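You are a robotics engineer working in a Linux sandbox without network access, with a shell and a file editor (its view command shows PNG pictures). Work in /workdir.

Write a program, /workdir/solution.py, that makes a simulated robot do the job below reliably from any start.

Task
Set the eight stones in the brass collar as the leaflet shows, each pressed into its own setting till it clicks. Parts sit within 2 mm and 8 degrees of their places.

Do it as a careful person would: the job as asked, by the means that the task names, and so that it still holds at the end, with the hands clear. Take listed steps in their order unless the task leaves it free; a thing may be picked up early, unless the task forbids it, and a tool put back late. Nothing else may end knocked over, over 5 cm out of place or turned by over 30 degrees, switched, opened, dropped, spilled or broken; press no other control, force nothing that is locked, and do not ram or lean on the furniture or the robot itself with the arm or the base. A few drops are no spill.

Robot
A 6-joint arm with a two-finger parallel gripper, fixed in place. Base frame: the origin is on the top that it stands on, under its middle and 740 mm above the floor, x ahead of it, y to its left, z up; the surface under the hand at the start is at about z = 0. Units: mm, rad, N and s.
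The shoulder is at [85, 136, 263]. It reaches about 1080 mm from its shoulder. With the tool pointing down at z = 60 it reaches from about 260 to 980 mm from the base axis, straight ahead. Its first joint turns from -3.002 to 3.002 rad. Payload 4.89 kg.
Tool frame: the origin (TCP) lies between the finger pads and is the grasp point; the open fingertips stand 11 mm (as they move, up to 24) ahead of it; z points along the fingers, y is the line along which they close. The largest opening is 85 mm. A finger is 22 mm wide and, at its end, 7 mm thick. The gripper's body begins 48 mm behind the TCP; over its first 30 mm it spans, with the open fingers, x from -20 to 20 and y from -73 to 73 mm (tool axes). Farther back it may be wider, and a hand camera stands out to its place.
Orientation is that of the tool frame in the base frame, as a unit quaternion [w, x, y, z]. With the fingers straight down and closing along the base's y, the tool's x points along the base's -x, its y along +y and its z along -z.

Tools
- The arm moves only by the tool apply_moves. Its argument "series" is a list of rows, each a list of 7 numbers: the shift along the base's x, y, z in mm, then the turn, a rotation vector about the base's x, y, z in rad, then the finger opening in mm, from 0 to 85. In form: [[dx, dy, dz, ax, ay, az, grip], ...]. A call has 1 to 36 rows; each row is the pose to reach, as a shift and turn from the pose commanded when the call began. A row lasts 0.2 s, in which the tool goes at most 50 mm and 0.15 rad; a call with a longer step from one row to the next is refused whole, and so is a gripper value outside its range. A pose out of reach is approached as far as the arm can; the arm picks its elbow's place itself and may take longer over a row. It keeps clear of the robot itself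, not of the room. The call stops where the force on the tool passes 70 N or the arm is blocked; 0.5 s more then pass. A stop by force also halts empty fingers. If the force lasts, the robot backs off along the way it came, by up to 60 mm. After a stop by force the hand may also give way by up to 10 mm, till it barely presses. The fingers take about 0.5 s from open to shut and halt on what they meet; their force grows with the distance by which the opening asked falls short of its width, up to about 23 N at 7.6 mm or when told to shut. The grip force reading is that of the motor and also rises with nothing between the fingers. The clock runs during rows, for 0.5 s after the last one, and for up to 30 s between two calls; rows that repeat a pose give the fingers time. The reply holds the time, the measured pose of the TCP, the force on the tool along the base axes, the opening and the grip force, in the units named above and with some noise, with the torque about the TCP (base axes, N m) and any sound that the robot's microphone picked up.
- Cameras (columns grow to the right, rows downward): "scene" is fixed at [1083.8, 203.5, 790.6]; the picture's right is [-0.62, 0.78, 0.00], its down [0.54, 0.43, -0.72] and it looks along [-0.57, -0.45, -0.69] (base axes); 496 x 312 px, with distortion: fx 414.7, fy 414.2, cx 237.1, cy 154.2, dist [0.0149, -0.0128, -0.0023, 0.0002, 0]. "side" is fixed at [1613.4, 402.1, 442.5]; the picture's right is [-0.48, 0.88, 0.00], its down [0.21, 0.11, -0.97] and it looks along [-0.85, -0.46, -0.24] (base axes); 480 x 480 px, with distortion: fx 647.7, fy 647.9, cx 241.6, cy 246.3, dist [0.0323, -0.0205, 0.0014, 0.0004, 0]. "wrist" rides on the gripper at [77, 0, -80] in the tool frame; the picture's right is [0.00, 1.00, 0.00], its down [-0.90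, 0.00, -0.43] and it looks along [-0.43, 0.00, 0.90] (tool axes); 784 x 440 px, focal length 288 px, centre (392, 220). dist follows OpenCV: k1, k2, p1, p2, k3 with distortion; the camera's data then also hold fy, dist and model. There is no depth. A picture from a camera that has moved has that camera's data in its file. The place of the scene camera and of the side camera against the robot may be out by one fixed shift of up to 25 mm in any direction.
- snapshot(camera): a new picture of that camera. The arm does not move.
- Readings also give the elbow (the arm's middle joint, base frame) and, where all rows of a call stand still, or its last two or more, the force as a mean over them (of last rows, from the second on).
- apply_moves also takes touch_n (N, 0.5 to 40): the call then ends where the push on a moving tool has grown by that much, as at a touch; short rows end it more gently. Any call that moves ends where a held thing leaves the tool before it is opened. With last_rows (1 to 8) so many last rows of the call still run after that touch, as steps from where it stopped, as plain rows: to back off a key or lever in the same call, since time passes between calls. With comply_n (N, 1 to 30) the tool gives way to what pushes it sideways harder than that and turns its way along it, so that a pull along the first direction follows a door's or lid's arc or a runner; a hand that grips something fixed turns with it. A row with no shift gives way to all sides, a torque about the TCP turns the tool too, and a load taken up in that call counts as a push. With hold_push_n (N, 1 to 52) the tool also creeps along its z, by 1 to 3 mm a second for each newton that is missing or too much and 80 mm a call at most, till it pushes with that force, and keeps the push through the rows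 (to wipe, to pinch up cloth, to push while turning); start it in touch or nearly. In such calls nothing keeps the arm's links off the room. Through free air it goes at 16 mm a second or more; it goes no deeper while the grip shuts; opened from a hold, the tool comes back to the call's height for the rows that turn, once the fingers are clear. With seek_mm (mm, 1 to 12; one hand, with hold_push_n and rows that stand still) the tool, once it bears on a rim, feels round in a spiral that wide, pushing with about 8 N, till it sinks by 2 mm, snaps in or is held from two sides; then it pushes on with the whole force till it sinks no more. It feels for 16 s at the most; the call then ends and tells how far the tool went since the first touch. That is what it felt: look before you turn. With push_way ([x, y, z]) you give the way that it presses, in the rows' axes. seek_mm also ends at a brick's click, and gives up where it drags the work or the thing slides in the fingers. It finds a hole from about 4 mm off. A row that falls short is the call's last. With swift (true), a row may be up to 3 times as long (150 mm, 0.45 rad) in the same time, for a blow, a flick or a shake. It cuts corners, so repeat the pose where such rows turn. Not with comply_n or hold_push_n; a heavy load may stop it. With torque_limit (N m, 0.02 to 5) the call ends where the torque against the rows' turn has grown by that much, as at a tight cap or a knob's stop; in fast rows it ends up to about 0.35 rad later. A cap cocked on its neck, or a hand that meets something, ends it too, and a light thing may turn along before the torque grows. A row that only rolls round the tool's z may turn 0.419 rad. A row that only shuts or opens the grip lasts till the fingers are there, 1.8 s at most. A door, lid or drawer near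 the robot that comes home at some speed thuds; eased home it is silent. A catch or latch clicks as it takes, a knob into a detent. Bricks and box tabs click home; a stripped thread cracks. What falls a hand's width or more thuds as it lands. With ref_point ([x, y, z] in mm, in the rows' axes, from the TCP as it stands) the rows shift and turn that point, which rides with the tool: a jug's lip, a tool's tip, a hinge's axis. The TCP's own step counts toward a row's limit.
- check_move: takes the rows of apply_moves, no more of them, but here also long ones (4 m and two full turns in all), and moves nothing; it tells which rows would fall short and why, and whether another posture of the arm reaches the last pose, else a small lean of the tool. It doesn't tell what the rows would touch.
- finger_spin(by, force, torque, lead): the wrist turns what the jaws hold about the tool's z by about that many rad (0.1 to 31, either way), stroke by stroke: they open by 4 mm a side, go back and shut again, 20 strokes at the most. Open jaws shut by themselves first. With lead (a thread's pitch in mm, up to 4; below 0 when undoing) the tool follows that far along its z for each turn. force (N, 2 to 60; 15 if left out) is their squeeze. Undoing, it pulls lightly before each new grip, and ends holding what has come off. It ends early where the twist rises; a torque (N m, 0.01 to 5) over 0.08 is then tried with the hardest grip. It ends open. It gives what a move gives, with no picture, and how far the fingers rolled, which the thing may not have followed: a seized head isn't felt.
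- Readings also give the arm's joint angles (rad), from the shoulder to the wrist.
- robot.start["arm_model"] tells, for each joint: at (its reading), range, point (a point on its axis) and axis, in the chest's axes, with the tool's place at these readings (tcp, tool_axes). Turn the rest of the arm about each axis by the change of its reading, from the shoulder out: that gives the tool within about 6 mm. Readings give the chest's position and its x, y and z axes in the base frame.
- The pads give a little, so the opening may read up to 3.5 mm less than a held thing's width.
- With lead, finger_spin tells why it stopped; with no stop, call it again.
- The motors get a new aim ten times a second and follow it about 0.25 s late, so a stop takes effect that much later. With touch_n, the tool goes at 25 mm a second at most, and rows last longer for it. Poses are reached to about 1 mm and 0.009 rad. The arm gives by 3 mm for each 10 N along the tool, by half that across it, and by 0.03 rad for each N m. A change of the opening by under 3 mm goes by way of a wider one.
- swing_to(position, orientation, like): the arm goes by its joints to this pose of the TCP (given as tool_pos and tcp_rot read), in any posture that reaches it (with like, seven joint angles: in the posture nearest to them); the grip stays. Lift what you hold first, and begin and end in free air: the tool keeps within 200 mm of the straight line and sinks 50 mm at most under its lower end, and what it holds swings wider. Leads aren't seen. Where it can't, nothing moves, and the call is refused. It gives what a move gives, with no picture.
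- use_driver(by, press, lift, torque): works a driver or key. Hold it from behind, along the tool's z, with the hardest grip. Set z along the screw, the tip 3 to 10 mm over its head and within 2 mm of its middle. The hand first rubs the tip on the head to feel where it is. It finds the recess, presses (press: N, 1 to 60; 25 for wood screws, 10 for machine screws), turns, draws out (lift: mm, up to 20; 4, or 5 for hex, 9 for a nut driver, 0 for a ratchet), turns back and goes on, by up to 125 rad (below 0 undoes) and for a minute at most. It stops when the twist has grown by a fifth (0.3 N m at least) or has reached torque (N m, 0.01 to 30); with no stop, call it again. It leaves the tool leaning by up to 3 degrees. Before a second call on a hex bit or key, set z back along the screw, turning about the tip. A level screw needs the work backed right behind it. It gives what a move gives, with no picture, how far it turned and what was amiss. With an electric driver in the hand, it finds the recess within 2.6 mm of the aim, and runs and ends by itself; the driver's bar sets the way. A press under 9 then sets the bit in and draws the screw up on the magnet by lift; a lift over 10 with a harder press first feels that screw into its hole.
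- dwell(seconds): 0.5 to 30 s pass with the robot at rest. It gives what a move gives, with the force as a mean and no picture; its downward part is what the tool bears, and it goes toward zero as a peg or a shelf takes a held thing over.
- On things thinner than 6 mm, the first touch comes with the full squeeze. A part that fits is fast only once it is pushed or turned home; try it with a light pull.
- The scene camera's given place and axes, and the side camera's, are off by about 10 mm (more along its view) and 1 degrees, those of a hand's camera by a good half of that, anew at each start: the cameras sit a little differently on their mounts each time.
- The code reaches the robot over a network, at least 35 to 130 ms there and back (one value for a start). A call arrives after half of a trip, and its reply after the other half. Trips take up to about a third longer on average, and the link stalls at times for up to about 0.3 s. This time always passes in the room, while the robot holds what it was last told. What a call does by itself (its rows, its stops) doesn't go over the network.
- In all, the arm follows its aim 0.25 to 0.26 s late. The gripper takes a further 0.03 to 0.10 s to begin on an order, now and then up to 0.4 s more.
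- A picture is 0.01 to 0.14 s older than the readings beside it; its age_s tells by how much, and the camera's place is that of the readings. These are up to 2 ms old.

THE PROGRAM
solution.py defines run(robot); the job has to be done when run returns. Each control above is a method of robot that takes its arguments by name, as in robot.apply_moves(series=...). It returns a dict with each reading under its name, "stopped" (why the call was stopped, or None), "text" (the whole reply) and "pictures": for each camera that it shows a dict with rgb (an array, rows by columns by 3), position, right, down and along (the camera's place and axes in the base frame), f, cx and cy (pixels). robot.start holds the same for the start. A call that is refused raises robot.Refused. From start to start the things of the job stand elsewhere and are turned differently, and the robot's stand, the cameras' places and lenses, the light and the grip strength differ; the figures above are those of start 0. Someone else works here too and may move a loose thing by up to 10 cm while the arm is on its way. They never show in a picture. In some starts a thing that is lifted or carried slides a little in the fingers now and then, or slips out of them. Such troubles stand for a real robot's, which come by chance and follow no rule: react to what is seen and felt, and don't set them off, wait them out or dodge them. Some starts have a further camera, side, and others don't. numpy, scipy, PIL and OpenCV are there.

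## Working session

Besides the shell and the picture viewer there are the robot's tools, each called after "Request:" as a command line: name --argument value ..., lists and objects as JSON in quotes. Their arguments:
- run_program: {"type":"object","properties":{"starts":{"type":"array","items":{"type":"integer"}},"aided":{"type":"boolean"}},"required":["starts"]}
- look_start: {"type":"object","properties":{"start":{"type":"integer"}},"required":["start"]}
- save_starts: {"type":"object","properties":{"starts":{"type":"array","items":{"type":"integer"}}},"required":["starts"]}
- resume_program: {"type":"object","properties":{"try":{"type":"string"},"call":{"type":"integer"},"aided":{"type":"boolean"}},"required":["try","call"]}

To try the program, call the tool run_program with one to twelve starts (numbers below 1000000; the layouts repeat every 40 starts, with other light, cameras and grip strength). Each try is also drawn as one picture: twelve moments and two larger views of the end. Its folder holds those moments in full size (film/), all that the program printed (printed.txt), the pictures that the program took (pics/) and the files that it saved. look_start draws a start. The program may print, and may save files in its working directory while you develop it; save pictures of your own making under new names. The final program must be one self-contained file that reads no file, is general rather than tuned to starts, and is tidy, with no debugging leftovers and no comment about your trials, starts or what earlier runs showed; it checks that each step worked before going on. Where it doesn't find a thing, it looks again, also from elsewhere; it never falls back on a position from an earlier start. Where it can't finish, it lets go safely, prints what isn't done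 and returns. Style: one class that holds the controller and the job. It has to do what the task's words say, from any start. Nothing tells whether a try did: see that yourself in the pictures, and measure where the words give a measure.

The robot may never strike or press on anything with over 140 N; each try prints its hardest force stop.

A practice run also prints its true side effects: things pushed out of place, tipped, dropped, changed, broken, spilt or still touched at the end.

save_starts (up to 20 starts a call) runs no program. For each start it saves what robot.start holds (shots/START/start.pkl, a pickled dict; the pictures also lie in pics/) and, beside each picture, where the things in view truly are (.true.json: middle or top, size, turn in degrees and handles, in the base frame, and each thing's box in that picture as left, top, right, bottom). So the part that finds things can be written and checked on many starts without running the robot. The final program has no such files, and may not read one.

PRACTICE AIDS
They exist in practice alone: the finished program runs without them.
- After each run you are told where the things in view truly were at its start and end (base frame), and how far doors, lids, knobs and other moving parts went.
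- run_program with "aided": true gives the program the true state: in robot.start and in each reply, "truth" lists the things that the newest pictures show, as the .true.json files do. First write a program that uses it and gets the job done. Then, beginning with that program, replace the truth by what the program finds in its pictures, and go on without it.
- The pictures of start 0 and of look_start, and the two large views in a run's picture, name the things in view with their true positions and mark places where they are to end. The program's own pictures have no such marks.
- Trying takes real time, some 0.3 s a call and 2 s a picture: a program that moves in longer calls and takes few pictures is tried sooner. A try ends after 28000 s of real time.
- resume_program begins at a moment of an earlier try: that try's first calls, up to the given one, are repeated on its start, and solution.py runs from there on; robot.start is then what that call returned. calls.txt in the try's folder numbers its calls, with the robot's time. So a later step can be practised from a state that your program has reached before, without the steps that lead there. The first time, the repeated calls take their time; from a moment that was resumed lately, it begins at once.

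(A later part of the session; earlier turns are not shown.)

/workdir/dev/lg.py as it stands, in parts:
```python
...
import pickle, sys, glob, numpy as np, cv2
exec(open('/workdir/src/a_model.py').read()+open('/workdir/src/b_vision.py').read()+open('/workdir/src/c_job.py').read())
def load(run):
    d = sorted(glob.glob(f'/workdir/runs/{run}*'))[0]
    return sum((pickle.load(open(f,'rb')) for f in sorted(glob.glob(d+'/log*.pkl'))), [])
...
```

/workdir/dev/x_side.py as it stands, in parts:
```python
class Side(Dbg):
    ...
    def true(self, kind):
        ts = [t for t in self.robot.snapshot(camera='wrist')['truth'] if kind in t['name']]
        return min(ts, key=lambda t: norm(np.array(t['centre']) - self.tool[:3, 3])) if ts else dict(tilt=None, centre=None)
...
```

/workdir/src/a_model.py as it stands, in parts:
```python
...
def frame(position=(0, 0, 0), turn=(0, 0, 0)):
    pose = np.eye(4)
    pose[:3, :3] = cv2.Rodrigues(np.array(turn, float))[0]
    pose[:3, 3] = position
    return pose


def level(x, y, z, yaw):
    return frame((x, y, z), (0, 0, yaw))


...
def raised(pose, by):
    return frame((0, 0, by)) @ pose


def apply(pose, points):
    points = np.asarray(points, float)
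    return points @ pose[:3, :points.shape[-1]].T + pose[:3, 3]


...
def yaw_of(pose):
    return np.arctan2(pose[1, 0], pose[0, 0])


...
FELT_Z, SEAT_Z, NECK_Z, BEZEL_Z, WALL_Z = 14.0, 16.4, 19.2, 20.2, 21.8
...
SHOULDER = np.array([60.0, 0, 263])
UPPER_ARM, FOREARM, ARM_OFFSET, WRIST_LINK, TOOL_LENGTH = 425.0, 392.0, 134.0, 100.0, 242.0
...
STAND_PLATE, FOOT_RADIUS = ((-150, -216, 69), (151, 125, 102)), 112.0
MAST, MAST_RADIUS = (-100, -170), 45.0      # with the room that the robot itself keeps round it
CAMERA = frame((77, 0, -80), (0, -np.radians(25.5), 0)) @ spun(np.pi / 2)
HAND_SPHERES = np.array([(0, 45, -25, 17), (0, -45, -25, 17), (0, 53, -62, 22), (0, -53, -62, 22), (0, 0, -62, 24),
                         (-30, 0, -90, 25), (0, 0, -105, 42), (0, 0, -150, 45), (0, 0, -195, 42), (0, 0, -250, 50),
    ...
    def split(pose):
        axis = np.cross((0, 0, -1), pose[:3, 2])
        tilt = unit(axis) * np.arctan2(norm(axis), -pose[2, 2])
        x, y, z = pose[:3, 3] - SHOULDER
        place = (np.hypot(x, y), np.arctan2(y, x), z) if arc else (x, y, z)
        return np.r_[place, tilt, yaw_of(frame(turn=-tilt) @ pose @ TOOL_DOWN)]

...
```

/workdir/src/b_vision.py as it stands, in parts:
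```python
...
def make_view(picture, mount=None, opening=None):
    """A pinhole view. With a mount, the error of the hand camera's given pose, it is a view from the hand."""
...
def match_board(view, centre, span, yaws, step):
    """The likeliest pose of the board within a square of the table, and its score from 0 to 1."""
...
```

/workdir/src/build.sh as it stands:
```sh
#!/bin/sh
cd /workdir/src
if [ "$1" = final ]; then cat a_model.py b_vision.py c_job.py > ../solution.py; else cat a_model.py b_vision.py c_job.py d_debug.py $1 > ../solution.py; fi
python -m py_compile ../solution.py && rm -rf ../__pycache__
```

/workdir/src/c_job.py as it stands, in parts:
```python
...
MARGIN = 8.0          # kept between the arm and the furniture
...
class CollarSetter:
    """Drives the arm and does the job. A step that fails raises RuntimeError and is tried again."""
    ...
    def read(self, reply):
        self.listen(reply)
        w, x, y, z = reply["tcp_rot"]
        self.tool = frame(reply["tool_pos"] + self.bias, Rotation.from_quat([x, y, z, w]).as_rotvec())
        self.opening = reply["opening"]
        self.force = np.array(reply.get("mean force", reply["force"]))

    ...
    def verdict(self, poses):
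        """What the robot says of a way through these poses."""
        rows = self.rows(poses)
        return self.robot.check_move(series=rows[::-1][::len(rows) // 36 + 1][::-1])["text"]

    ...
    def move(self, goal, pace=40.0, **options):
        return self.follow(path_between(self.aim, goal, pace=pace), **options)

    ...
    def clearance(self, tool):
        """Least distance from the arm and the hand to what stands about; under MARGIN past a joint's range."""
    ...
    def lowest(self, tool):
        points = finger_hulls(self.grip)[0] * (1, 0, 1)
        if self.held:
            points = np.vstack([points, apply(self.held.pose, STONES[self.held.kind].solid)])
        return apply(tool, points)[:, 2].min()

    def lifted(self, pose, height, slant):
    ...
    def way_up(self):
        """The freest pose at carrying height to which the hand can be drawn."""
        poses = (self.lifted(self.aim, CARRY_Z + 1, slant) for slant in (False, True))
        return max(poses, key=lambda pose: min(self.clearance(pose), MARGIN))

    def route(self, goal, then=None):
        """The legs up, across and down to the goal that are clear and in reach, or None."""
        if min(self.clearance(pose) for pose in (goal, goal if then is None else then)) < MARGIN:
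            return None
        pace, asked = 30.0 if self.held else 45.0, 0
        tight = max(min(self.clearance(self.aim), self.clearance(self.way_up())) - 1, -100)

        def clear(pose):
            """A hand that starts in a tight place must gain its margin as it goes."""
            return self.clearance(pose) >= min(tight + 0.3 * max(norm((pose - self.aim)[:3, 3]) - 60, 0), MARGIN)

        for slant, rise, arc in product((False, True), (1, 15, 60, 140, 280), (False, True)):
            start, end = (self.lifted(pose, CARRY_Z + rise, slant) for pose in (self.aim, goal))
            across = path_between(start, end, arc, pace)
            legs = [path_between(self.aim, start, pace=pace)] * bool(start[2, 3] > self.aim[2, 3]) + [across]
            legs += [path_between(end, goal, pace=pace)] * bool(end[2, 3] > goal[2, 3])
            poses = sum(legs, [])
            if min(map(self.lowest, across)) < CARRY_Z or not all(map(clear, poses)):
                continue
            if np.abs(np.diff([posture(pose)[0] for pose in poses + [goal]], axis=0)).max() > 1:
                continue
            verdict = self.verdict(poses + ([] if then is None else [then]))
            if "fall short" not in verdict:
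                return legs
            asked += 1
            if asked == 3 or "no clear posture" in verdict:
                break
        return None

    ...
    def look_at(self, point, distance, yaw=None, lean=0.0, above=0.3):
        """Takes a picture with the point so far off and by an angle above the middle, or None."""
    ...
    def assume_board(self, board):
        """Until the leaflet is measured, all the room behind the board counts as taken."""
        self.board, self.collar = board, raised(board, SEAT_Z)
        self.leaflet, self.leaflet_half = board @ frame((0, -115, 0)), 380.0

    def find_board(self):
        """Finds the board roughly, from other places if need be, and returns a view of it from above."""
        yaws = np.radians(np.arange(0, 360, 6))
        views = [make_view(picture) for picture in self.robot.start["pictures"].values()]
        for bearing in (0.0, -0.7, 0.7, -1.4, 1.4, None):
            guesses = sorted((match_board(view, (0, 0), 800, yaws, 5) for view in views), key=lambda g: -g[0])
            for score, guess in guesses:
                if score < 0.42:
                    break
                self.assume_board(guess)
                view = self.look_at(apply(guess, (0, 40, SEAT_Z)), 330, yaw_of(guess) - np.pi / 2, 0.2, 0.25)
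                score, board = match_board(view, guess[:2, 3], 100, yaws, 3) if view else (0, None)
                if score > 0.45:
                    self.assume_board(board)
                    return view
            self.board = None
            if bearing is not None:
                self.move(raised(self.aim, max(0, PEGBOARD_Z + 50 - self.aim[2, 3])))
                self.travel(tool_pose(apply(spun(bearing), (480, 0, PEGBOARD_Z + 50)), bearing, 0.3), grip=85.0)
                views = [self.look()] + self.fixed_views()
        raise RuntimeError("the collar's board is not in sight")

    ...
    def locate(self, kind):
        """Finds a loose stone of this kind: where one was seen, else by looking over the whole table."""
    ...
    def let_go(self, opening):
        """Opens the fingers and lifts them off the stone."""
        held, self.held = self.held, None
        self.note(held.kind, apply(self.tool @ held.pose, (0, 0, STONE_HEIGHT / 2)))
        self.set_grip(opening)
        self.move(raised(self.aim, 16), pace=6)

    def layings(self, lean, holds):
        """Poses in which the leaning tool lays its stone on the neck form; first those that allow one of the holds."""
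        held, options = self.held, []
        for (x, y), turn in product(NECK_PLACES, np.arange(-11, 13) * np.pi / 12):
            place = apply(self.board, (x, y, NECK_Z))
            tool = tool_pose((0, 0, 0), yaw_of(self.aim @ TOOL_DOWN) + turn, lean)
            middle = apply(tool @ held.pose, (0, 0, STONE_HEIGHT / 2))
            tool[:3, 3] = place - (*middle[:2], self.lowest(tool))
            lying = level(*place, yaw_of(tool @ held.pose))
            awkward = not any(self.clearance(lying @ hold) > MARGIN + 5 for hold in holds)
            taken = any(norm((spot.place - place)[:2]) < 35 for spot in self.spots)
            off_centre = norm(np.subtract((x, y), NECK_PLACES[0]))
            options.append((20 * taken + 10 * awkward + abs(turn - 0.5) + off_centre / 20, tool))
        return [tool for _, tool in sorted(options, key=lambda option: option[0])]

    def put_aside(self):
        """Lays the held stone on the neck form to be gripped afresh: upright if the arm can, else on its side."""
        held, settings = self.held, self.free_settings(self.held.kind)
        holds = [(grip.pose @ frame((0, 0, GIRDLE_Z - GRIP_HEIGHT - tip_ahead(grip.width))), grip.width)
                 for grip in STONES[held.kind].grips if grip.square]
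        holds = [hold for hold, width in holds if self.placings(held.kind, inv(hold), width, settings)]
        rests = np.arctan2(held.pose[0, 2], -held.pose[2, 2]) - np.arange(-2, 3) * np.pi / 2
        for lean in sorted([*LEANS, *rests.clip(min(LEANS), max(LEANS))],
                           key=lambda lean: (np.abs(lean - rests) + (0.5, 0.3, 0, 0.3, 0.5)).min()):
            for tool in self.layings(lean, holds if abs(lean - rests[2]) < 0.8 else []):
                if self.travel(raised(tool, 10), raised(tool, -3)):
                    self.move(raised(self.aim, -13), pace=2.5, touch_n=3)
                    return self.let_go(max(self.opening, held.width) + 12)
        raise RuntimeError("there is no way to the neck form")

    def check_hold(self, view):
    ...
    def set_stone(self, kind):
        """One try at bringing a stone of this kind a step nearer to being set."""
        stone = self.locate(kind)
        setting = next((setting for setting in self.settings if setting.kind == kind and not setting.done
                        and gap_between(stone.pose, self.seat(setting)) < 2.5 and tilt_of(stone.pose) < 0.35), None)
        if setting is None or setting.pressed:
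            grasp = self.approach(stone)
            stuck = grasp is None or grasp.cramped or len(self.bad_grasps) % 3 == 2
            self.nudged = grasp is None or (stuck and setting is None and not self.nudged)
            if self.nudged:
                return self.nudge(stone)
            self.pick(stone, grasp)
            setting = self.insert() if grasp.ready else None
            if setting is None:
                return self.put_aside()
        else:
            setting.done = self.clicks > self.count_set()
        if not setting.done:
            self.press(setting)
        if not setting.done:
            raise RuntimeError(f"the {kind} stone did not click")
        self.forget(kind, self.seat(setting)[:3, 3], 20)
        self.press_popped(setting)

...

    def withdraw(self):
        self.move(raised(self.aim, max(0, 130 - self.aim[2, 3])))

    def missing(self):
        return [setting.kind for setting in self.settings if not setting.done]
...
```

```bash
cd /workdir && ls shots/444 shots/444/pics; python - <<'E'
import json,glob
f=glob.glob('/workdir/shots/444/**/*scene*.true.json',recursive=True)[0]
d=json.load(open(f))
for t in (d if isinstance(d,list) else d.get('things',d)): print(t)
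E
cat dev/y1.py | head -40
```

```text
shots/444:
pics
start.pkl

shots/444/pics:
000_scene.json
000_scene.png
000_scene.true.json
000_side.json
000_side.png
000_side.true.json
000_wrist.json
000_wrist.png
000_wrist.true.json
{'name': 'oval turquoise stone', 'centre': [-3.0, -647.0, 7.0], 'size': [30.0, 40.0, 13.0], 'yaw': -159.0, 'tilt': 0, 'foot_top_z': [0.0, 13.0], 'box': [174, 200, 186, 213]}
{'name': 'teardrop amber stone', 'centre': [132.0, -354.0, 7.0], 'size': [22.0, 28.0, 13.0], 'yaw': -23.0, 'tilt': 0, 'foot_top_z': [0.0, 13.0], 'box': [269, 161, 277, 168]}
{'name': 'six-sided coral stone', 'centre': [295.0, -473.0, 7.0], 'size': [28.0, 24.0, 13.0], 'yaw': -178.0, 'tilt': 0, 'foot_top_z': [0.0, 13.0], 'box': [302, 203, 312, 212]}
{'name': 'six-sided coral stone', 'centre': [149.0, -641.0, 7.0], 'size': [28.0, 24.0, 13.0], 'yaw': 156.0, 'tilt': 0, 'foot_top_z': [0.0, 13.0], 'box': [224, 222, 234, 231]}
{'name': 'square lapis stone', 'centre': [107.0, -840.0, 11.0], 'size': [25.0, 25.0, 13.0], 'yaw': 94.0, 'tilt': 0, 'foot_top_z': [4.0, 17.0], 'box': [162, 269, 172, 280]}
{'name': 'square lapis stone', 'centre': [238.0, -358.0, 7.0], 'size': [25.0, 25.0, 13.0], 'yaw': 2.0, 'tilt': 0, 'foot_top_z': [0.0, 13.0], 'box': [299, 173, 307, 180]}
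{'name': 'round jade stone', 'centre': [-9.0, -774.0, 7.0], 'size': [18.0, 18.0, 13.0], 'yaw': 168.0, 'tilt': 0, 'foot_top_z': [0.0, 13.0], 'box': [144, 232, 152, 240]}
{'name': 'round jade stone', 'centre': [-19.0, -349.0, 7.0], 'size': [18.0, 18.0, 13.0], 'yaw': 158.0, 'tilt': 0, 'foot_top_z': [0.0, 13.0], 'box': [230, 146, 235, 152]}
exec(open('/workdir/dev/lg.py').read())
import re
np.set_printoptions(suppress=True, precision=2, linewidth=200)
f=[p for p in sorted(glob.glob('runs/*/probe.pkl')) if '036' not in p][-1]
out=pickle.load(open(f,'rb'))
s=pickle.load(open('shots/1/start.pkl','rb'))
c=CollarSetter(SimpleNamespace(start=s))
for R in (33,44,50,54,58):
    MAST_RADIUS=R
    a=b=n=0; bad=[]
    for tool,k,text in out:
        m=re.search(r'fall short: row ([\d, ]+)',text)
        rows=[int(v) for v in m.group(1).replace(',',' ').split()] if m else []
        short=k in rows
        ok=c.clearance(tool)>=MARGIN
        a+=ok and short; b+=(not ok) and not short; n+=ok
        if ok and short: bad.append((tool,text))
    print(R,'accepted',n,'of which short',a,'rejected but fine',b)
for tool,text in bad[:25]:
    print(tool[:3,3],posture(tool)[0],round(c.clearance(tool),1),text[:130])
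for d in sorted(glob.glob('runs/029*')+glob.glob('runs/03[0-4]*')):
    for l in open(d+'/detail.txt'):
        if 'SHORT' in l:
            p=eval(re.search(r'tool_pos: (\[.*?\])',l).group(1)); w,x,y,z=eval(re.search(r'tcp_rot: (\[.*?\])',l).group(1))
            t=frame(p,Rotation.from_quat([x,y,z,w]).as_rotvec()); r=[]
            for MAST_RADIUS in (33,54): r.append(round(c.clearance(t),1))
            print(d,p,r,posture(t) and posture(t)[0])
```

```bash
cd /workdir && cat src/b_vision.py
```

```text
# ---------------------------------------------------------------------------------- pictures

# Tints as lines in the plane of (log red / green, log blue / green), in a light that gives the table WOOD.
WOOD, TINT_STEP = np.array([0.17, -0.38]), 0.01
STONE_TINTS = {
    "turquoise": [(-0.65, -0.03), (-1.2, -0.03)],
    "amber": [(0.45, -0.68), (0.52, -1.1), (0.6, -2)],
    "coral": [(0.85, -0.12), (1.4, -0.3)],
    "lapis": [(-0.13, 0.52), (-0.4, 0.85)],
    "jade": [(-0.38, -0.45), (-0.7, -0.7)],
}
OTHER_TINTS = {
    "grey and wood": [(-0.25, 0.12), (0, 0), (0.15, -0.38), (0.25, -0.55)],
    "brass": [(0.12, -0.6), (0.24, -1), (0.33, -2)],
    "dark wood": [(0.1, -0.08), (0.38, -0.28), (0.5, -0.42)],
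}
VIEW_SLIP = 0.6                         # pixels by which a view may disagree with the others
FREE_STONE = (4, 4, 4, 0.2, 0.2, 0.5)   # shifts and turns by which a guess at a stone's pose may be out


def cue_tables():
    """For each kind of stone, by how much a tint is nearer to its own than to any other."""
    far = {}
    for name, line in {**STONE_TINTS, **OTHER_TINTS}.items():
        corners = np.rint((np.array(line) + 2) / TINT_STEP).astype(np.int32)
        plane = cv2.polylines(np.ones(grid(2, TINT_STEP).shape[:2], np.uint8), [corners], False, 0)
        far[name] = cv2.distanceTransform(plane, cv2.DIST_L2, cv2.DIST_MASK_PRECISE) * TINT_STEP
    return {kind: np.min([far[other] for other in far if other != kind], 0) - far[kind] for kind in STONES}


CUES = cue_tables()


def make_view(picture, mount=None, opening=None):
    """A pinhole view. With a mount, the error of the hand camera's given pose, it is a view from the hand."""
    rgb = np.ascontiguousarray(picture["rgb"])
    lens = np.array([[picture["f"], 0, picture["cx"]], [0, picture.get("fy", picture["f"]), picture["cy"]], [0, 0, 1]])
    if np.any(picture.get("dist", 0)):
        rgb = cv2.undistort(rgb, lens, np.array(picture["dist"], float))
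    axes = np.array([picture["right"], picture["down"], picture["along"]], float).T
    given = frame(picture["position"], Rotation.from_matrix(axes).as_rotvec())
    rgb = rgb.astype(np.float32)
    logs = np.log(cv2.GaussianBlur(rgb, (0, 0), 0.7) + 8)
    tint, light = logs[..., ::2] - logs[..., 1:2], np.log(rgb[..., 0] + rgb[..., 1] + 30)
    wood = (np.abs(tint - WOOD) < (0.25, 0.2)).all(2) & (light > np.median(light))
    if wood.mean() > 0.05:
        tint += WOOD - np.median(tint[wood], axis=0)
    view = SimpleNamespace(rgb=rgb, lens=lens, given=given, camera=given, tool=None, tint=tint, light=light,
                           cues={}, hand=np.zeros(light.shape, bool))
    if mount is not None:
        view.tool, view.camera = given @ inv(CAMERA), given @ mount
        view.hand = cover(view, [apply(view.tool, part) for part in finger_hulls(opening)], 2)
    return view


def project(view, points, camera=None):
    seen = apply(inv(view.camera if camera is None else camera), points)
    return seen[..., :2] / np.maximum(seen[..., 2:], 1) * np.diag(view.lens)[:2] + view.lens[:2, 2]


def onto_plane(view, pixel, z):
    ray = view.camera[:3, :3] @ inv(view.lens) @ np.r_[pixel, 1]
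    return view.camera[:3, 3] + ray * (z - view.camera[2, 3]) / min(ray[2], -1e-3)


def cover(view, solids, grow=0):
    """The pixels that these convex solids hide."""
    mask = np.zeros(view.rgb.shape[:2], np.uint8)
    for solid in solids:
        pixels = np.rint(project(view, solid).clip(-2e4, 2e4)).astype(np.int32)
        cv2.fillConvexPoly(mask, cv2.convexHull(pixels), 1)
    return cv2.dilate(mask, disc(grow)) > 0


def sample(image, pixels, kind=cv2.INTER_LINEAR):
    pixels = pixels.astype(np.float32)
    return cv2.remap(image, pixels[..., 0], pixels[..., 1], kind, borderMode=cv2.BORDER_REPLICATE)


def in_sight(hidden, pixels):
    index = np.rint(pixels).astype(int)
    inner = index.clip(3, np.array(hidden.shape[::-1]) - 4)
    return (index == inner).all(-1) & ~hidden[inner[..., 1], inner[..., 0]]


def tidy_mask(mask, gaps, specks):
    mask = cv2.morphologyEx(mask.astype(np.uint8), cv2.MORPH_CLOSE, disc(gaps))
    return cv2.morphologyEx(mask, cv2.MORPH_OPEN, disc(specks)) > 0


def colour_cue(view, kind):
    """Above zero where a pixel's tint is nearer to that of this kind than to any other, or it glares amid such."""
    if kind not in view.cues:
        cue = sample(CUES[kind], (view.tint + 2) / TINT_STEP)
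        mask = tidy_mask(cue > 0.03, 0, 1).astype(np.uint8)
        for contour in cv2.findContours(mask, cv2.RETR_EXTERNAL, cv2.CHAIN_APPROX_SIMPLE)[0]:
            cv2.fillConvexPoly(mask, cv2.convexHull(contour), 1)
        view.cues[kind] = np.where(mask & (view.rgb.min(2) > 130), np.maximum(cue, 0.2), cue)
    return view.cues[kind]


def rim_mask(view):
    """Pixels that have the dark reddish brown of a tray's rim, which no shadow has."""
    redness = (view.tint - WOOD) @ (1, 0.6)
    return tidy_mask((redness > 0.11) & (view.light < np.percentile(view.light, 80) - 0.3), 2, 2)


def stone_mask(view):
    return tidy_mask(np.max([colour_cue(view, kind) for kind in STONES], 0) > 0.03, 3, 4)


def carve(views, masks, hidden, points):
    """Which points lie within the mask in every view that shows them, and are shown by one at least."""
    seen = free = False
    for view, mask, hides in zip(views, masks, hidden):
        pixels = project(view, points)
        seen, free = seen | in_sight(hides, pixels), free | in_sight(hides | mask, pixels)
    return seen & ~free


def find_edges(view, pixels, normals, cue, reach):
    """Along each normal, where the cue falls most steeply, refined on the picture itself, and how steeply."""
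    offsets = np.arange(-reach - 2, reach + 2.1, 0.25)
    lines = pixels[:, None] + normals[:, None] * offsets[:, None]

    def peak(score):
        best = score[:, 1:-1].argmax(1) + 1
        a, b, c = (score[np.arange(len(best)), best + k] for k in (-1, 0, 1))
        return offsets[best] + 0.25 * np.clip(0.5 * (a - c) / np.minimum(a - 2 * b + c, -1e-9), -1, 1), b

    fall = -4 * ndimage.gaussian_filter1d(sample(cue, lines, cv2.INTER_CUBIC), 3, axis=1, order=1)
    rough, strength = peak(fall * (np.abs(offsets) <= reach))
    linear = sample(view.rgb, lines, cv2.INTER_CUBIC).clip(0) ** 1.8
    change = norm(ndimage.gaussian_filter1d(linear, 2, axis=1, order=1), axis=2)
    near = offsets - rough[:, None]
    fine, _ = peak(change * np.exp(-near ** 2 / 8) * (np.abs(near) < 2))
    return pixels + normals * fine[:, None], strength * (np.abs(rough) < reach - 0.2)


def misfit(view, points, edges, normals, camera=None):
    return ((project(view, points, camera) - edges) * normals).sum(1)


def silhouette(view, solid):
    """Weights on the solid's corners that give points along its outline in a view, and outward normals."""
    pixels = project(view, solid)
    ring = cv2.convexHull(pixels.astype(np.float32), returnPoints=False)[:, 0]
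    ring = np.r_[ring, ring[0]]
    sides = np.diff(pixels[ring], axis=0)
    length = np.r_[0, np.cumsum(norm(sides, axis=1))]
    side, part = np.divmod(np.interp(np.linspace(0, length[-1], 90, endpoint=False), length, range(len(ring))), 1)
    side, corners = side.astype(int), np.eye(len(solid))
    weights = corners[ring[side]] * (1 - part[:, None]) + corners[ring[side + 1]] * part[:, None]
    return weights, unit(sides[side])[:, ::-1] * (1, -1)


def fit_stone(kind, views, pose, sigma, reaches=(5, 2.5, 2), axes=np.eye(4)):
    """Fits a stone to its outlines; sigma bounds its shift and turn along the given axes.

    Returns its pose and, for the worst view, the share of its visible outline that lies on an edge.
    """
    solid = STONES[kind].solid
    pivot = axes.copy()
    pivot[:3, 3] = apply(pose, (0, 0, STONE_HEIGHT / 2))
    local = inv(pivot) @ pose

    def placed(x):
        return pivot @ frame(x[:3], x[3:6]) @ local

    def residuals(x):
        pose = placed(x)
        return [misfit(view, apply(pose, points), edges + slip, normals)
                for (view, points, edges, normals), slip in zip(found, x[6:].reshape(-1, 2))]

    x, sigma = np.zeros(6 + 2 * len(views)), np.r_[sigma, [VIEW_SLIP] * 2 * len(views)]
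    for reach in reaches:
        found, visible = [], []
        for view, slip in zip(views, x[6:].reshape(-1, 2)):
            weights, normals = silhouette(view, apply(placed(x), solid))
            points = weights @ solid
            pixels = project(view, apply(placed(x), points)) - slip
            edges, strength = find_edges(view, pixels, normals, colour_cue(view, kind), reach)
            free = in_sight(view.hand, pixels)
            use = free & (strength > 0.03)
            found.append((view, points[use], edges[use], normals[use]))
            visible.append(max(free.sum(), 25))
        x = robust_fit(lambda x: np.concatenate(residuals(x)), x, sigma)
    return placed(x), min((np.abs(r) < 0.7).sum() / count for r, count in zip(residuals(x), visible))


def refit_stone(kind, views, pose, floors):
    """Refines a stone's pose and its quality. Unless a tilt fits clearly better it lies flat, on a floor near by."""
    pose, quality = fit_stone(kind, views, pose, (3, 3, 4, 0.15, 0.15, 0.2), (6, 3, 2))
    if tilt_of(pose) < 0.3:
        x, y, z = apply(pose, (0, 0, GIRDLE_Z)) - (0, 0, GIRDLE_Z)
        floor = floors[np.abs(floors - z).argmin()]
        z, play = (floor, 0.02) if abs(floor - z) < 2.5 else (z, 3)
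        flat, flat_quality = fit_stone(kind, views, level(x, y, z, yaw_of(pose)), (3, 3, play, 1e-3, 1e-3, 0.2), (3, 2))
        if tilt_of(pose) < 0.08 or flat_quality > quality - 0.12:
            return flat, max(flat_quality, quality)
    return pose, quality


def stone_poses(kind, views, place):
    """Fits a stone that the first of two views shows toward this place: upright and, in doubt, also tumbled."""
    eye = views[0].camera[:3, 3]
    ray = eye + np.outer((np.arange(-2, 52) - eye[2]) / (place[2] - eye[2]), place - eye)
    blob = cv2.GaussianBlur((colour_cue(views[1], kind) > 0).astype(np.float32), (0, 0), 10)
    middle = sample(blob, project(views[1], ray[7:-7])[None]).argmax() + 7
    poses = []
    for rests, rises in ((STONES[kind].upright, (0, 7, -7)), (STONES[kind].tumbled, (0,))):
        fits = [fit_stone(kind, views, frame(ray[middle + rise]) @ rest, FREE_STONE, (7, 4, 2))
                for rise, rest in product(rises, rests)]
        pose, quality = max(fits, key=lambda fit: fit[1])
        poses.append(pose)
        if quality > 0.75:
            break
    return poses


def underside_edge(kind, view, pose):
    """By how much the light falls, within two pixels, from the flat underside of a face-down stone to its side."""
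    rim, side = (project(view, apply(pose @ frame((0, 0, z)), STONES[kind].outline)) for z in (0.3, 5))
    normals = unit(np.roll(rim, -1, 0) - np.roll(rim, 1, 0))[:, ::-1] * (1, -1)
    normals *= np.sign(((rim - rim.mean(0)) * normals).sum(1))[:, None]
    near = (normals * unit(side - rim)).sum(1) > 0.6
    if not near.any():
        return 0.0
    light = sample(view.light, rim[near, None] + normals[near, None] * np.arange(-3.5, 4.1, 0.5)[:, None])
    return np.median(light[:, :-4] - light[:, 4:], 0).max()


def likeliest_pose(kind, views, poses, floors):
    """Face down, a stone has much the same outlines as face up, but they lie higher and a dome's edge is sharper."""
    def likelihood(guess):
        guess, _ = fit_stone(kind, views, guess, FREE_STONE, (4, 3, 2))
        quality = np.mean([fit_stone(kind, [view], guess, [0.02] * 6, (2,))[1] for view in views])
        afloat, tilt = np.abs(underside(kind, guess) - 0.3 - floors).min(), tilt_of(guess)
        doubt = 0.08 * (0.4 < tilt < 2.7) + np.clip(0.1 * (afloat - 1), 0, 0.25)
        if tilt > 2.7 and STONES[kind].domed:
            doubt += np.clip(0.36 - np.mean([underside_edge(kind, view, guess) for view in views[1:]]), -0.15, 0.15)
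        return quality - doubt, guess

    fits = [likelihood(pose @ turn) for pose in poses for turn in (np.eye(4), TURNED_OVER)]
    return max(fits, key=lambda fit: fit[0])[1]


def on_tray(view, solid):
    """Whether the floor round a solid has a tray's grey rather than the table's wood."""
    ring = cover(view, [solid], 10) & ~cover(view, [solid], 3) & ~view.hand & ~rim_mask(view)
    return (view.tint[ring, 1] > WOOD[1] / 2).sum() > ring.sum() / 2


def collar_edges(view, collar, reach, hidden):
    """Points of the collar's outline, where they are seen, and the outline's normals there."""
    pixels = project(view, apply(collar, OUTLINE))
    along = project(view, apply(collar, OUTLINE + 0.1 * OUTLINE_NORMALS[:, ::-1] * (-1, 1))) - pixels
    normals = unit(along)[:, ::-1] * (-1, 1)
    edges, strength = find_edges(view, pixels, normals, view.light, reach)
    use = in_sight(hidden, pixels) & (strength > 0.08)
    return OUTLINE[use], edges[use], normals[use]


def match_board(view, centre, span, yaws, step):
    """The likeliest pose of the board within a square of the table, and its score from 0 to 1."""
    def detail(image):
        return cv2.GaussianBlur(image, (0, 0), 0.8) - cv2.GaussianBlur(image, (0, 0), 30 / step)

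    spots = grid(span + 150, step) + centre
    pixels = project(view, apply(frame((0, 0, SEAT_Z)), spots))
    seen = in_sight(view.hand, pixels)
    top = sample(np.dstack([view.light, -2.5 * view.tint[..., 1]]), pixels)
    top[~seen] = np.median(top[seen], axis=0) if seen.any() else 0
    top = detail(top)
    square = grid(150, step)
    half = len(square) // 2
    usable = cv2.blur(seen.astype(np.float32), (half, half))[half:, half:] > 0.6
    best = 0.0, np.eye(4)
    for yaw in yaws:
        template = np.ascontiguousarray(look_up(BOARD, BOARD_STEP, apply(spun(-yaw), square))[..., 1:])
        score = cv2.matchTemplate(top, detail(template), cv2.TM_CCOEFF_NORMED)
        score *= usable[:len(score), :len(score)]
        row, column = np.unravel_index(score.argmax(), score.shape)
        if score[row, column] > best[0]:
            best = score[row, column], level(*(spots[row, column] - square[0, 0]), 0, yaw)
    return best


def leaflet_card(half=LEAFLET_HALF):
    """Corners of the leaflet's card; its frame lies in the middle of its foot and it faces +y."""
    return np.array([(x, -z * np.tan(LEAFLET_LEAN), z) for x in (-half, half) for z in (0, LEAFLET_HEIGHT)])


def match_leaflet(views, board):
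    """The pose at which the card's foot and sides best part white paper from wood, and that contrast."""
    slope = np.array([0, -np.tan(LEAFLET_LEAN), 1])
    foot = np.outer(np.linspace(-195, 195, 20), (1, 0, 0))
    sides = np.array([(x, 0, 0) + z * slope for x in (-LEAFLET_HALF, LEAFLET_HALF) for z in (12, 25, 40, 60, 80)])
    inward = np.sign(sides[:, :1]) * (-8, 0, 0)
    pairs = np.array([np.vstack([foot + 9 * slope, sides + inward]), np.vstack([foot + (0, 8, 0), sides - inward])])
    papers = [cv2.GaussianBlur(np.exp(-(norm(view.tint - (0.04, -0.1), axis=2) / 0.2) ** 2)
                               * (view.light > np.percentile(view.light, 60) - 0.45), (0, 0), 1) for view in views]
    shifts = np.array(list(product(np.arange(-200, 201, 8.0), np.arange(-330, -109, 4.0), [0])))
    best = 0.0, None
    for yaw in np.radians(np.arange(-24, 25, 1.5)):
        points = apply(board, apply(spun(yaw), pairs)[:, None] + shifts[:, None])
        total, count = 0, 0
        for view, paper in zip(views, papers):
            pixels = project(view, points)
            seen = in_sight(view.hand, pixels).all(0)
            total = total + seen * (sample(paper, pixels[0]) - sample(paper, pixels[1]))
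            count = count + seen
        score = (total / np.maximum(count, 1)).mean(1)
        if score.max() > best[0]:
            best = score.max(), board @ level(*shifts[score.argmax()], yaw)
    return best


def colour_patches(view, kind, hidden):
    """Patches that have the tint and about the size of such a stone, as (place, trust)."""
    cue = colour_cue(view, kind)
    mask = cv2.morphologyEx(((cue > 0) & ~hidden).astype(np.uint8), cv2.MORPH_OPEN, np.ones((2, 2), np.uint8))
    mask = cv2.morphologyEx(mask, cv2.MORPH_CLOSE, disc(2))
    count, labels, stats, centres = cv2.connectedComponentsWithStats(mask)
    patches = []
    for k in np.flatnonzero(stats[1:count, cv2.CC_STAT_AREA] >= 12) + 1:
        place = onto_plane(view, centres[k], STONE_HEIGHT / 2 + 1)
        shape = cover(view, [STONES[kind].solid + place - (0, 0, STONE_HEIGHT / 2)])
        patch = labels == k
        overlap = (patch & shape).sum() / (patch | shape).sum()
        if overlap > 0.25:
            patches.append((place, min(cue[patch].mean(), 0.2) * 5 * overlap))
    return patches
```

```bash
cd /workdir && cat > dev/y4.py <<'E'
exec(open('/workdir/dev/lg.py').read())
import os
np.set_printoptions(suppress=True, precision=2, linewidth=200)
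cache=pickle.load(open('dev/guess.pkl','rb')) if os.path.exists('dev/guess.pkl') else {}
class Fake:
    def __init__(s,start): s.start=start; s.n=0
    def check_move(s,series): s.n+=1; return dict(text='ok')
for f in sorted(glob.glob('shots/*/start.pkl'),key=lambda f:pickle.load(open(f,'rb'))['joint angles'][0]):
    s=pickle.load(open(f,'rb')); n=int(f.split('/')[1])
    if s['joint angles'][0]>float(sys.argv[1]): continue
    c=CollarSetter(Fake(s))
    if n not in cache:
        cache[n]=max((match_board(make_view(p),(0,0),800,np.radians(np.arange(0,360,6)),5) for p in s['pictures'].values()),key=lambda g:g[0])
    score,g=cache[n]; c.assume_board(g)
    path=[]
    def follow(poses,**k): path.extend(poses); c.aim=c.tool=poses[-1]; return False
    c.follow=follow; c.look=lambda: True; c.set_grip=lambda o: None
    a=c.aim.copy(); c0=c.clearance(a)
    if hasattr(c,'come_round'): c.come_round()
    m=len(path)
    ok=c.look_at(apply(g,(0,40,SEAT_Z)),330,yaw_of(g)-np.pi/2,0.2,0.25)
    print(n,n%40,'pan',s['joint angles'][0],'score %.2f'%score,'board',g[:2,3],round(np.degrees(yaw_of(g))),'hand',apply(inv(g),a[:3,3]).round(),'clear %.0f'%c0,'round',m,'route',ok,len(path), np.array([c.clearance(p) for p in path[:12]]).round())
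pickle.dump(cache,open('dev/guess.pkl','wb'))
E
python dev/y4.py -1.6
```

```text
124 4 pan -2.41 score 0.75 board [ 110. -520.] -90 hand [ 114. -557.  436.] clear -56 round 0 route None 0 []
444 4 pan -2.407 score 0.72 board [  75. -485.] -90 hand [ 151. -520.  436.] clear -56 round 0 route None 0 []
44 4 pan -2.176 score 0.78 board [  70. -480.] -90 hand [ 244. -348.  435.] clear 2 round 0 route True 21 [ 5. 10. 15. 21. 28. 35. 42. 49. 56. 63. 70. 73.]
84 4 pan -2.142 score 0.68 board [  95. -495.] -90 hand [ 239. -347.  436.] clear 3 round 0 route True 18 [ 4.  6. 10. 15. 20. 26. 32. 38. 44. 51. 57. 63.]
12 12 pan -2.11 score 0.60 board [  75. -530.] -90 hand [ 212. -302.  436.] clear 5 round 0 route True 22 [ 5.  6.  7.  8.  9. 10. 12. 13. 15. 17. 18. 20.]
29 29 pan -2.07 score 0.73 board [ 165. -495.] -90 hand [ 256. -361.  436.] clear 9 round 0 route True 22 [ 9.  9. 10. 11. 12. 14. 15. 17. 19. 21. 24. 26.]
32 32 pan -2.058 score 0.80 board [ 145. -530.] -90 hand [ 223. -332.  289.] clear -28 round 0 route True 17 [ -5.  -7.  -9. -12.  -2.   5.   8.  12.  15.  20.  24.  28.]
512 32 pan -2.033 score 0.78 board [ 135. -470.] -90 hand [ 287. -303.  330.] clear -1 round 0 route True 15 [ 2.  6. 11. 16. 21. 27. 32. 37. 42. 48. 52. 57.]
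517 37 pan -1.988 score 0.68 board [ 160. -465.] -90 hand [ 300. -293.  274.] clear -18 round 0 route True 21 [ 8.  7.  5.  4.  4.  6.  8. 12. 16. 21. 26. 28.]
37 37 pan -1.988 score 0.87 board [ 140. -500.] -90 hand [  59. -182.  308.] clear -17 round 0 route True 25 [-15. -14. -13. -11. -10.  -8.  -7.  -5.  -3.  -2.   0.   2.]
525 5 pan -1.983 score 0.73 board [ 160. -530.] -42 hand [-160.  -56.  260.] clear -15 round 0 route True 19 [-11.  -7.  -2.   0.   3.   6.   9.  13.  17.  19.  21.  24.]
5 5 pan -1.888 score 0.75 board [ 165. -535.] -48 hand [-134.  -33.  287.] clear 4 round 0 route True 20 [ 7. 10. 13. 16. 17. 18. 20. 22. 25. 27. 28. 29.]
284 4 pan -1.887 score 0.75 board [ 105. -505.] -90 hand [  8. -72. 340.] clear 5 round 0 route True 21 [ 6.  6.  7.  8.  9. 10. 11. 12. 13. 13. 13. 13.]
164 4 pan -1.885 score 0.81 board [  90. -505.] -90 hand [ 26. -62. 274.] clear 7 round 0 route True 21 [7. 7. 7. 7. 8. 8. 8. 8. 8. 9. 9. 9.]
16 16 pan -1.845 score 0.80 board [ 420. -235.] -42 hand [-148. -324.  350.] clear 6 round 0 route True 19 [14. 21. 29. 37. 32. 26. 21. 25. 24. 37. 52. 67.]
458 18 pan -1.787 score 0.87 board [  90. -500.] -90 hand [ 22.  -8. 302.] clear 28 round 0 route True 21 [27. 26. 25. 24. 23. 22. 21. 21. 20. 19. 18. 17.]
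14 14 pan -1.679 score 0.89 board [ 150. -500.] -90 hand [-12.  -8. 266.] clear 48 round 0 route True 25 [47. 46. 45. 44. 43. 42. 41. 40. 39. 38. 37. 36.]
204 4 pan -1.67 score 0.78 board [ 105. -490.] -90 hand [ 66.  34. 262.] clear 48 round 0 route True 21 [47. 46. 44. 43. 42. 40. 39. 38. 37. 35. 33. 31.]
39 39 pan -1.639 score 0.74 board [ 425. -295.] 0 hand [-261. -145.  341.] clear 54 round 0 route True 14 [ 62.  71.  77.  83.  90.  97. 102. 107. 113. 116. 120. 124.]
25 25 pan -1.62 score 0.85 board [ 145. -495.] -90 hand [-56.  28. 304.] clear 59 round 0 route True 25 [57. 56. 54. 53. 51. 50. 48. 47. 45. 44. 42. 40.]
19 19 pan -1.616 score 0.82 board [ 445. -300.] 0 hand [-275. -225.  350.] clear 58 round 0 route True 14 [ 51.  44.  47.  46.  58.  70.  83.  96. 110. 118. 121. 126.]
```

```bash
cd /workdir && python - <<'E'
import re
p='src/c_job.py'; s=open(p).read()
def rep(a,b):
    global s
    assert s.count(a)==1,(s.count(a),a)
    s=s.replace(a,b)
rep('''        self.opening = reply["opening"]
''','''        self.opening, self.pan = reply["opening"], reply["joint angles"][0]
''')
rep('''    def route(self, goal, then=None):
        """The legs up, across and down to the goal that are clear and in reach, or None."""
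        if min(self.clearance(pose) for pose in (goal, goal if then is None else then)) < MARGIN:
            return None
        pace, asked = 30.0 if self.held else 45.0, 0
        tight = max(min(self.clearance(self.aim), self.clearance(self.way_up())) - 1, -100)

        def clear(pose):
            """A hand that starts in a tight place must gain its margin as it goes."""
            return self.clearance(pose) >= min(tight + 0.3 * max(norm((pose - self.aim)[:3, 3]) - 60, 0), MARGIN)

''','''    def passable(self, poses):
        """Whether a way keeps the margin; a hand that starts in a tight place must gain it as it goes."""
        tight = max(min(self.clearance(self.aim), self.clearance(self.way_up())) - 1, -100)
        return all(self.clearance(pose) >= min(tight + 0.3 * max(norm((pose - self.aim)[:3, 3]) - 60, 0), MARGIN)
                   for pose in poses)

    def come_round(self):
        """Turns an arm that stands by the mast away from it, if there is room with the hand tipped up and out."""
        if self.pan > PAST_MAST - 0.1:
            return
        wrist = level(*apply(self.aim, (0, 0, -TOOL_LENGTH)), self.pan) @ frame((-WRIST_LINK, 0, 0))
        for most in (0.6, 0):
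            poses = [about(frame(SHOULDER), (0, 0, turn)) @ about(wrist, (0, -min(4 * turn, most), 0)) @ self.aim
                     for turn in np.arange(0.025, PAST_MAST - self.pan, 0.025)]
            if self.passable(poses) and "fall short" not in self.verdict(poses):
                self.follow(poses)
                return

    def route(self, goal, then=None):
        """The legs up, across and down to the goal that are clear and in reach, or None."""
        if min(self.clearance(pose) for pose in (goal, goal if then is None else then)) < MARGIN:
            return None
        pace, asked = 30.0 if self.held else 45.0, 0
''')
rep('''or not all(map(clear, poses)):''','''or not self.passable(poses):''')
rep('''                self.assume_board(guess)
''','''                self.assume_board(guess)
                self.come_round()
''')
rep('''            if bearing is not None:
''','''            if bearing is not None:
                self.come_round()
''')
rep('''    def layings(self''','''    def set_down(self):
        """Lowers the held stone until it rests, and lets go."""
        self.move(raised(self.aim, -self.lowest(self.aim) - 3), pace=2.5, touch_n=3)
        self.let_go(max(self.opening, self.held.width) + 12)

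    def layings(self''')
rep('''                    self.move(raised(self.aim, -13), pace=2.5, touch_n=3)
                    return self.let_go(max(self.opening, held.width) + 12)
        raise RuntimeError("there is no way to the neck form")
''','''                    return self.set_down(NECK_Z)
        self.set_down(0)
        raise RuntimeError("there is no way to the neck form")
''')
rep('''    def set_down(self):
        """Lowers the held stone until it rests, and lets go."""
        self.move(raised(self.aim, -self.lowest(self.aim) - 3), pace=2.5, touch_n=3)
''','''    def set_down(self, floor):
        """Lowers the held stone until it rests, on a floor of this height at the lowest, and lets go."""
        self.move(raised(self.aim, floor - 3 - self.lowest(self.aim)), pace=2.5, touch_n=3)
''')
rep('''        stone = self.locate(kind)
        setting = next(''','''        if self.held:
            return self.put_aside()
        stone = self.locate(kind)
        setting = next(''')
rep('''    def withdraw(self):
''','''    def withdraw(self):
        if self.held:
            self.set_down(0)
''')
open(p,'w').write(s)
p='src/a_model.py'; s=open(p).read()
rep('''def apply(pose''','''def about(pivot, turn):
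    """A turn about the axes of a pose."""
    return pivot @ frame(turn=turn) @ inv(pivot)


def apply(pose''')
rep('''# with the room that the robot itself keeps round it
''','''# with the room that the robot itself keeps round it
PAST_MAST = -1.7                            # the first joint's angle from which on the mast is out of the way
''')
open(p,'w').write(s)
E
python dev/y4.py -1.7
```

```text
124 4 pan -2.41 score 0.75 board [ 110. -520.] -90 hand [ 114. -557.  436.] clear -56 round 28 route True 62 [-46. -34. -19.  -3.  11.  11.  11.  11.  11.  11.  11.  11.]
444 4 pan -2.407 score 0.72 board [  75. -485.] -90 hand [ 151. -520.  436.] clear -56 round 28 route True 55 [-46. -34. -19.  -3.  12.  12.  12.  12.  12.  12.  12.  12.]
44 4 pan -2.176 score 0.78 board [  70. -480.] -90 hand [ 244. -348.  435.] clear 2 round 19 route True 44 [ 5.  8. 12. 16. 20. 25. 30. 34. 39. 45. 50. 52.]
84 4 pan -2.142 score 0.68 board [  95. -495.] -90 hand [ 239. -347.  436.] clear 3 round 17 route True 46 [ 7. 11. 15. 19. 24. 29. 34. 39. 44. 50. 55. 56.]
12 12 pan -2.11 score 0.60 board [  75. -530.] -90 hand [ 212. -302.  436.] clear 5 round 16 route True 44 [ 9. 14. 18. 23. 28. 33. 38. 44. 49. 55. 60. 60.]
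29 29 pan -2.07 score 0.73 board [ 165. -495.] -90 hand [ 256. -361.  436.] clear 9 round 14 route True 45 [14. 18. 23. 28. 34. 39. 44. 50. 55. 61. 64. 64.]
32 32 pan -2.058 score 0.80 board [ 145. -530.] -90 hand [ 223. -332.  289.] clear -28 round 14 route True 45 [-16.  -2.  12.  18.  18.  29.  34.  40.  46.  52.  57.  63.]
512 32 pan -2.033 score 0.78 board [ 135. -470.] -90 hand [ 287. -303.  330.] clear -1 round 13 route True 44 [ 4. 10. 15. 21. 26. 32. 38. 43. 49. 55. 61. 67.]
517 37 pan -1.988 score 0.68 board [ 160. -465.] -90 hand [ 300. -293.  274.] clear -18 round 11 route True 42 [-8.  3. 15. 31. 38. 43. 49. 55. 61. 67. 72. 66.]
37 37 pan -1.988 score 0.87 board [ 140. -500.] -90 hand [  59. -182.  308.] clear -17 round 11 route True 42 [-11.  -6.  -0.   5.  11.  16.  22.  27.  32.  37.  41.  41.]
525 5 pan -1.983 score 0.73 board [ 160. -530.] -42 hand [-160.  -56.  260.] clear -15 round 11 route True 36 [-10.  -4.   1.   7.  12.  17.  23.  28.  33.  38.  42.  42.]
5 5 pan -1.888 score 0.75 board [ 165. -535.] -48 hand [-134.  -33.  287.] clear 4 round 7 route True 32 [ 9. 15. 20. 26. 31. 36. 41. 41. 42. 42. 42. 41.]
284 4 pan -1.887 score 0.75 board [ 105. -505.] -90 hand [  8. -72. 340.] clear 5 round 7 route True 34 [10. 16. 21. 26. 31. 36. 41. 40. 39. 39. 38. 37.]
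164 4 pan -1.885 score 0.81 board [  90. -505.] -90 hand [ 26. -62. 274.] clear 7 round 7 route True 34 [12. 17. 22. 26. 31. 36. 41. 40. 39. 37. 36. 35.]
16 16 pan -1.845 score 0.80 board [ 420. -235.] -42 hand [-148. -324.  350.] clear 6 round 5 route True 25 [11. 16. 21. 27. 32. 38. 44. 43. 38. 33. 28. 29.]
458 18 pan -1.787 score 0.87 board [  90. -500.] -90 hand [ 22.  -8. 302.] clear 28 round 0 route True 21 [27. 26. 25. 24. 23. 22. 21. 21. 20. 19. 18. 17.]
```

```bash
cd /workdir && sh src/build.sh
```

```text
(no output)
```

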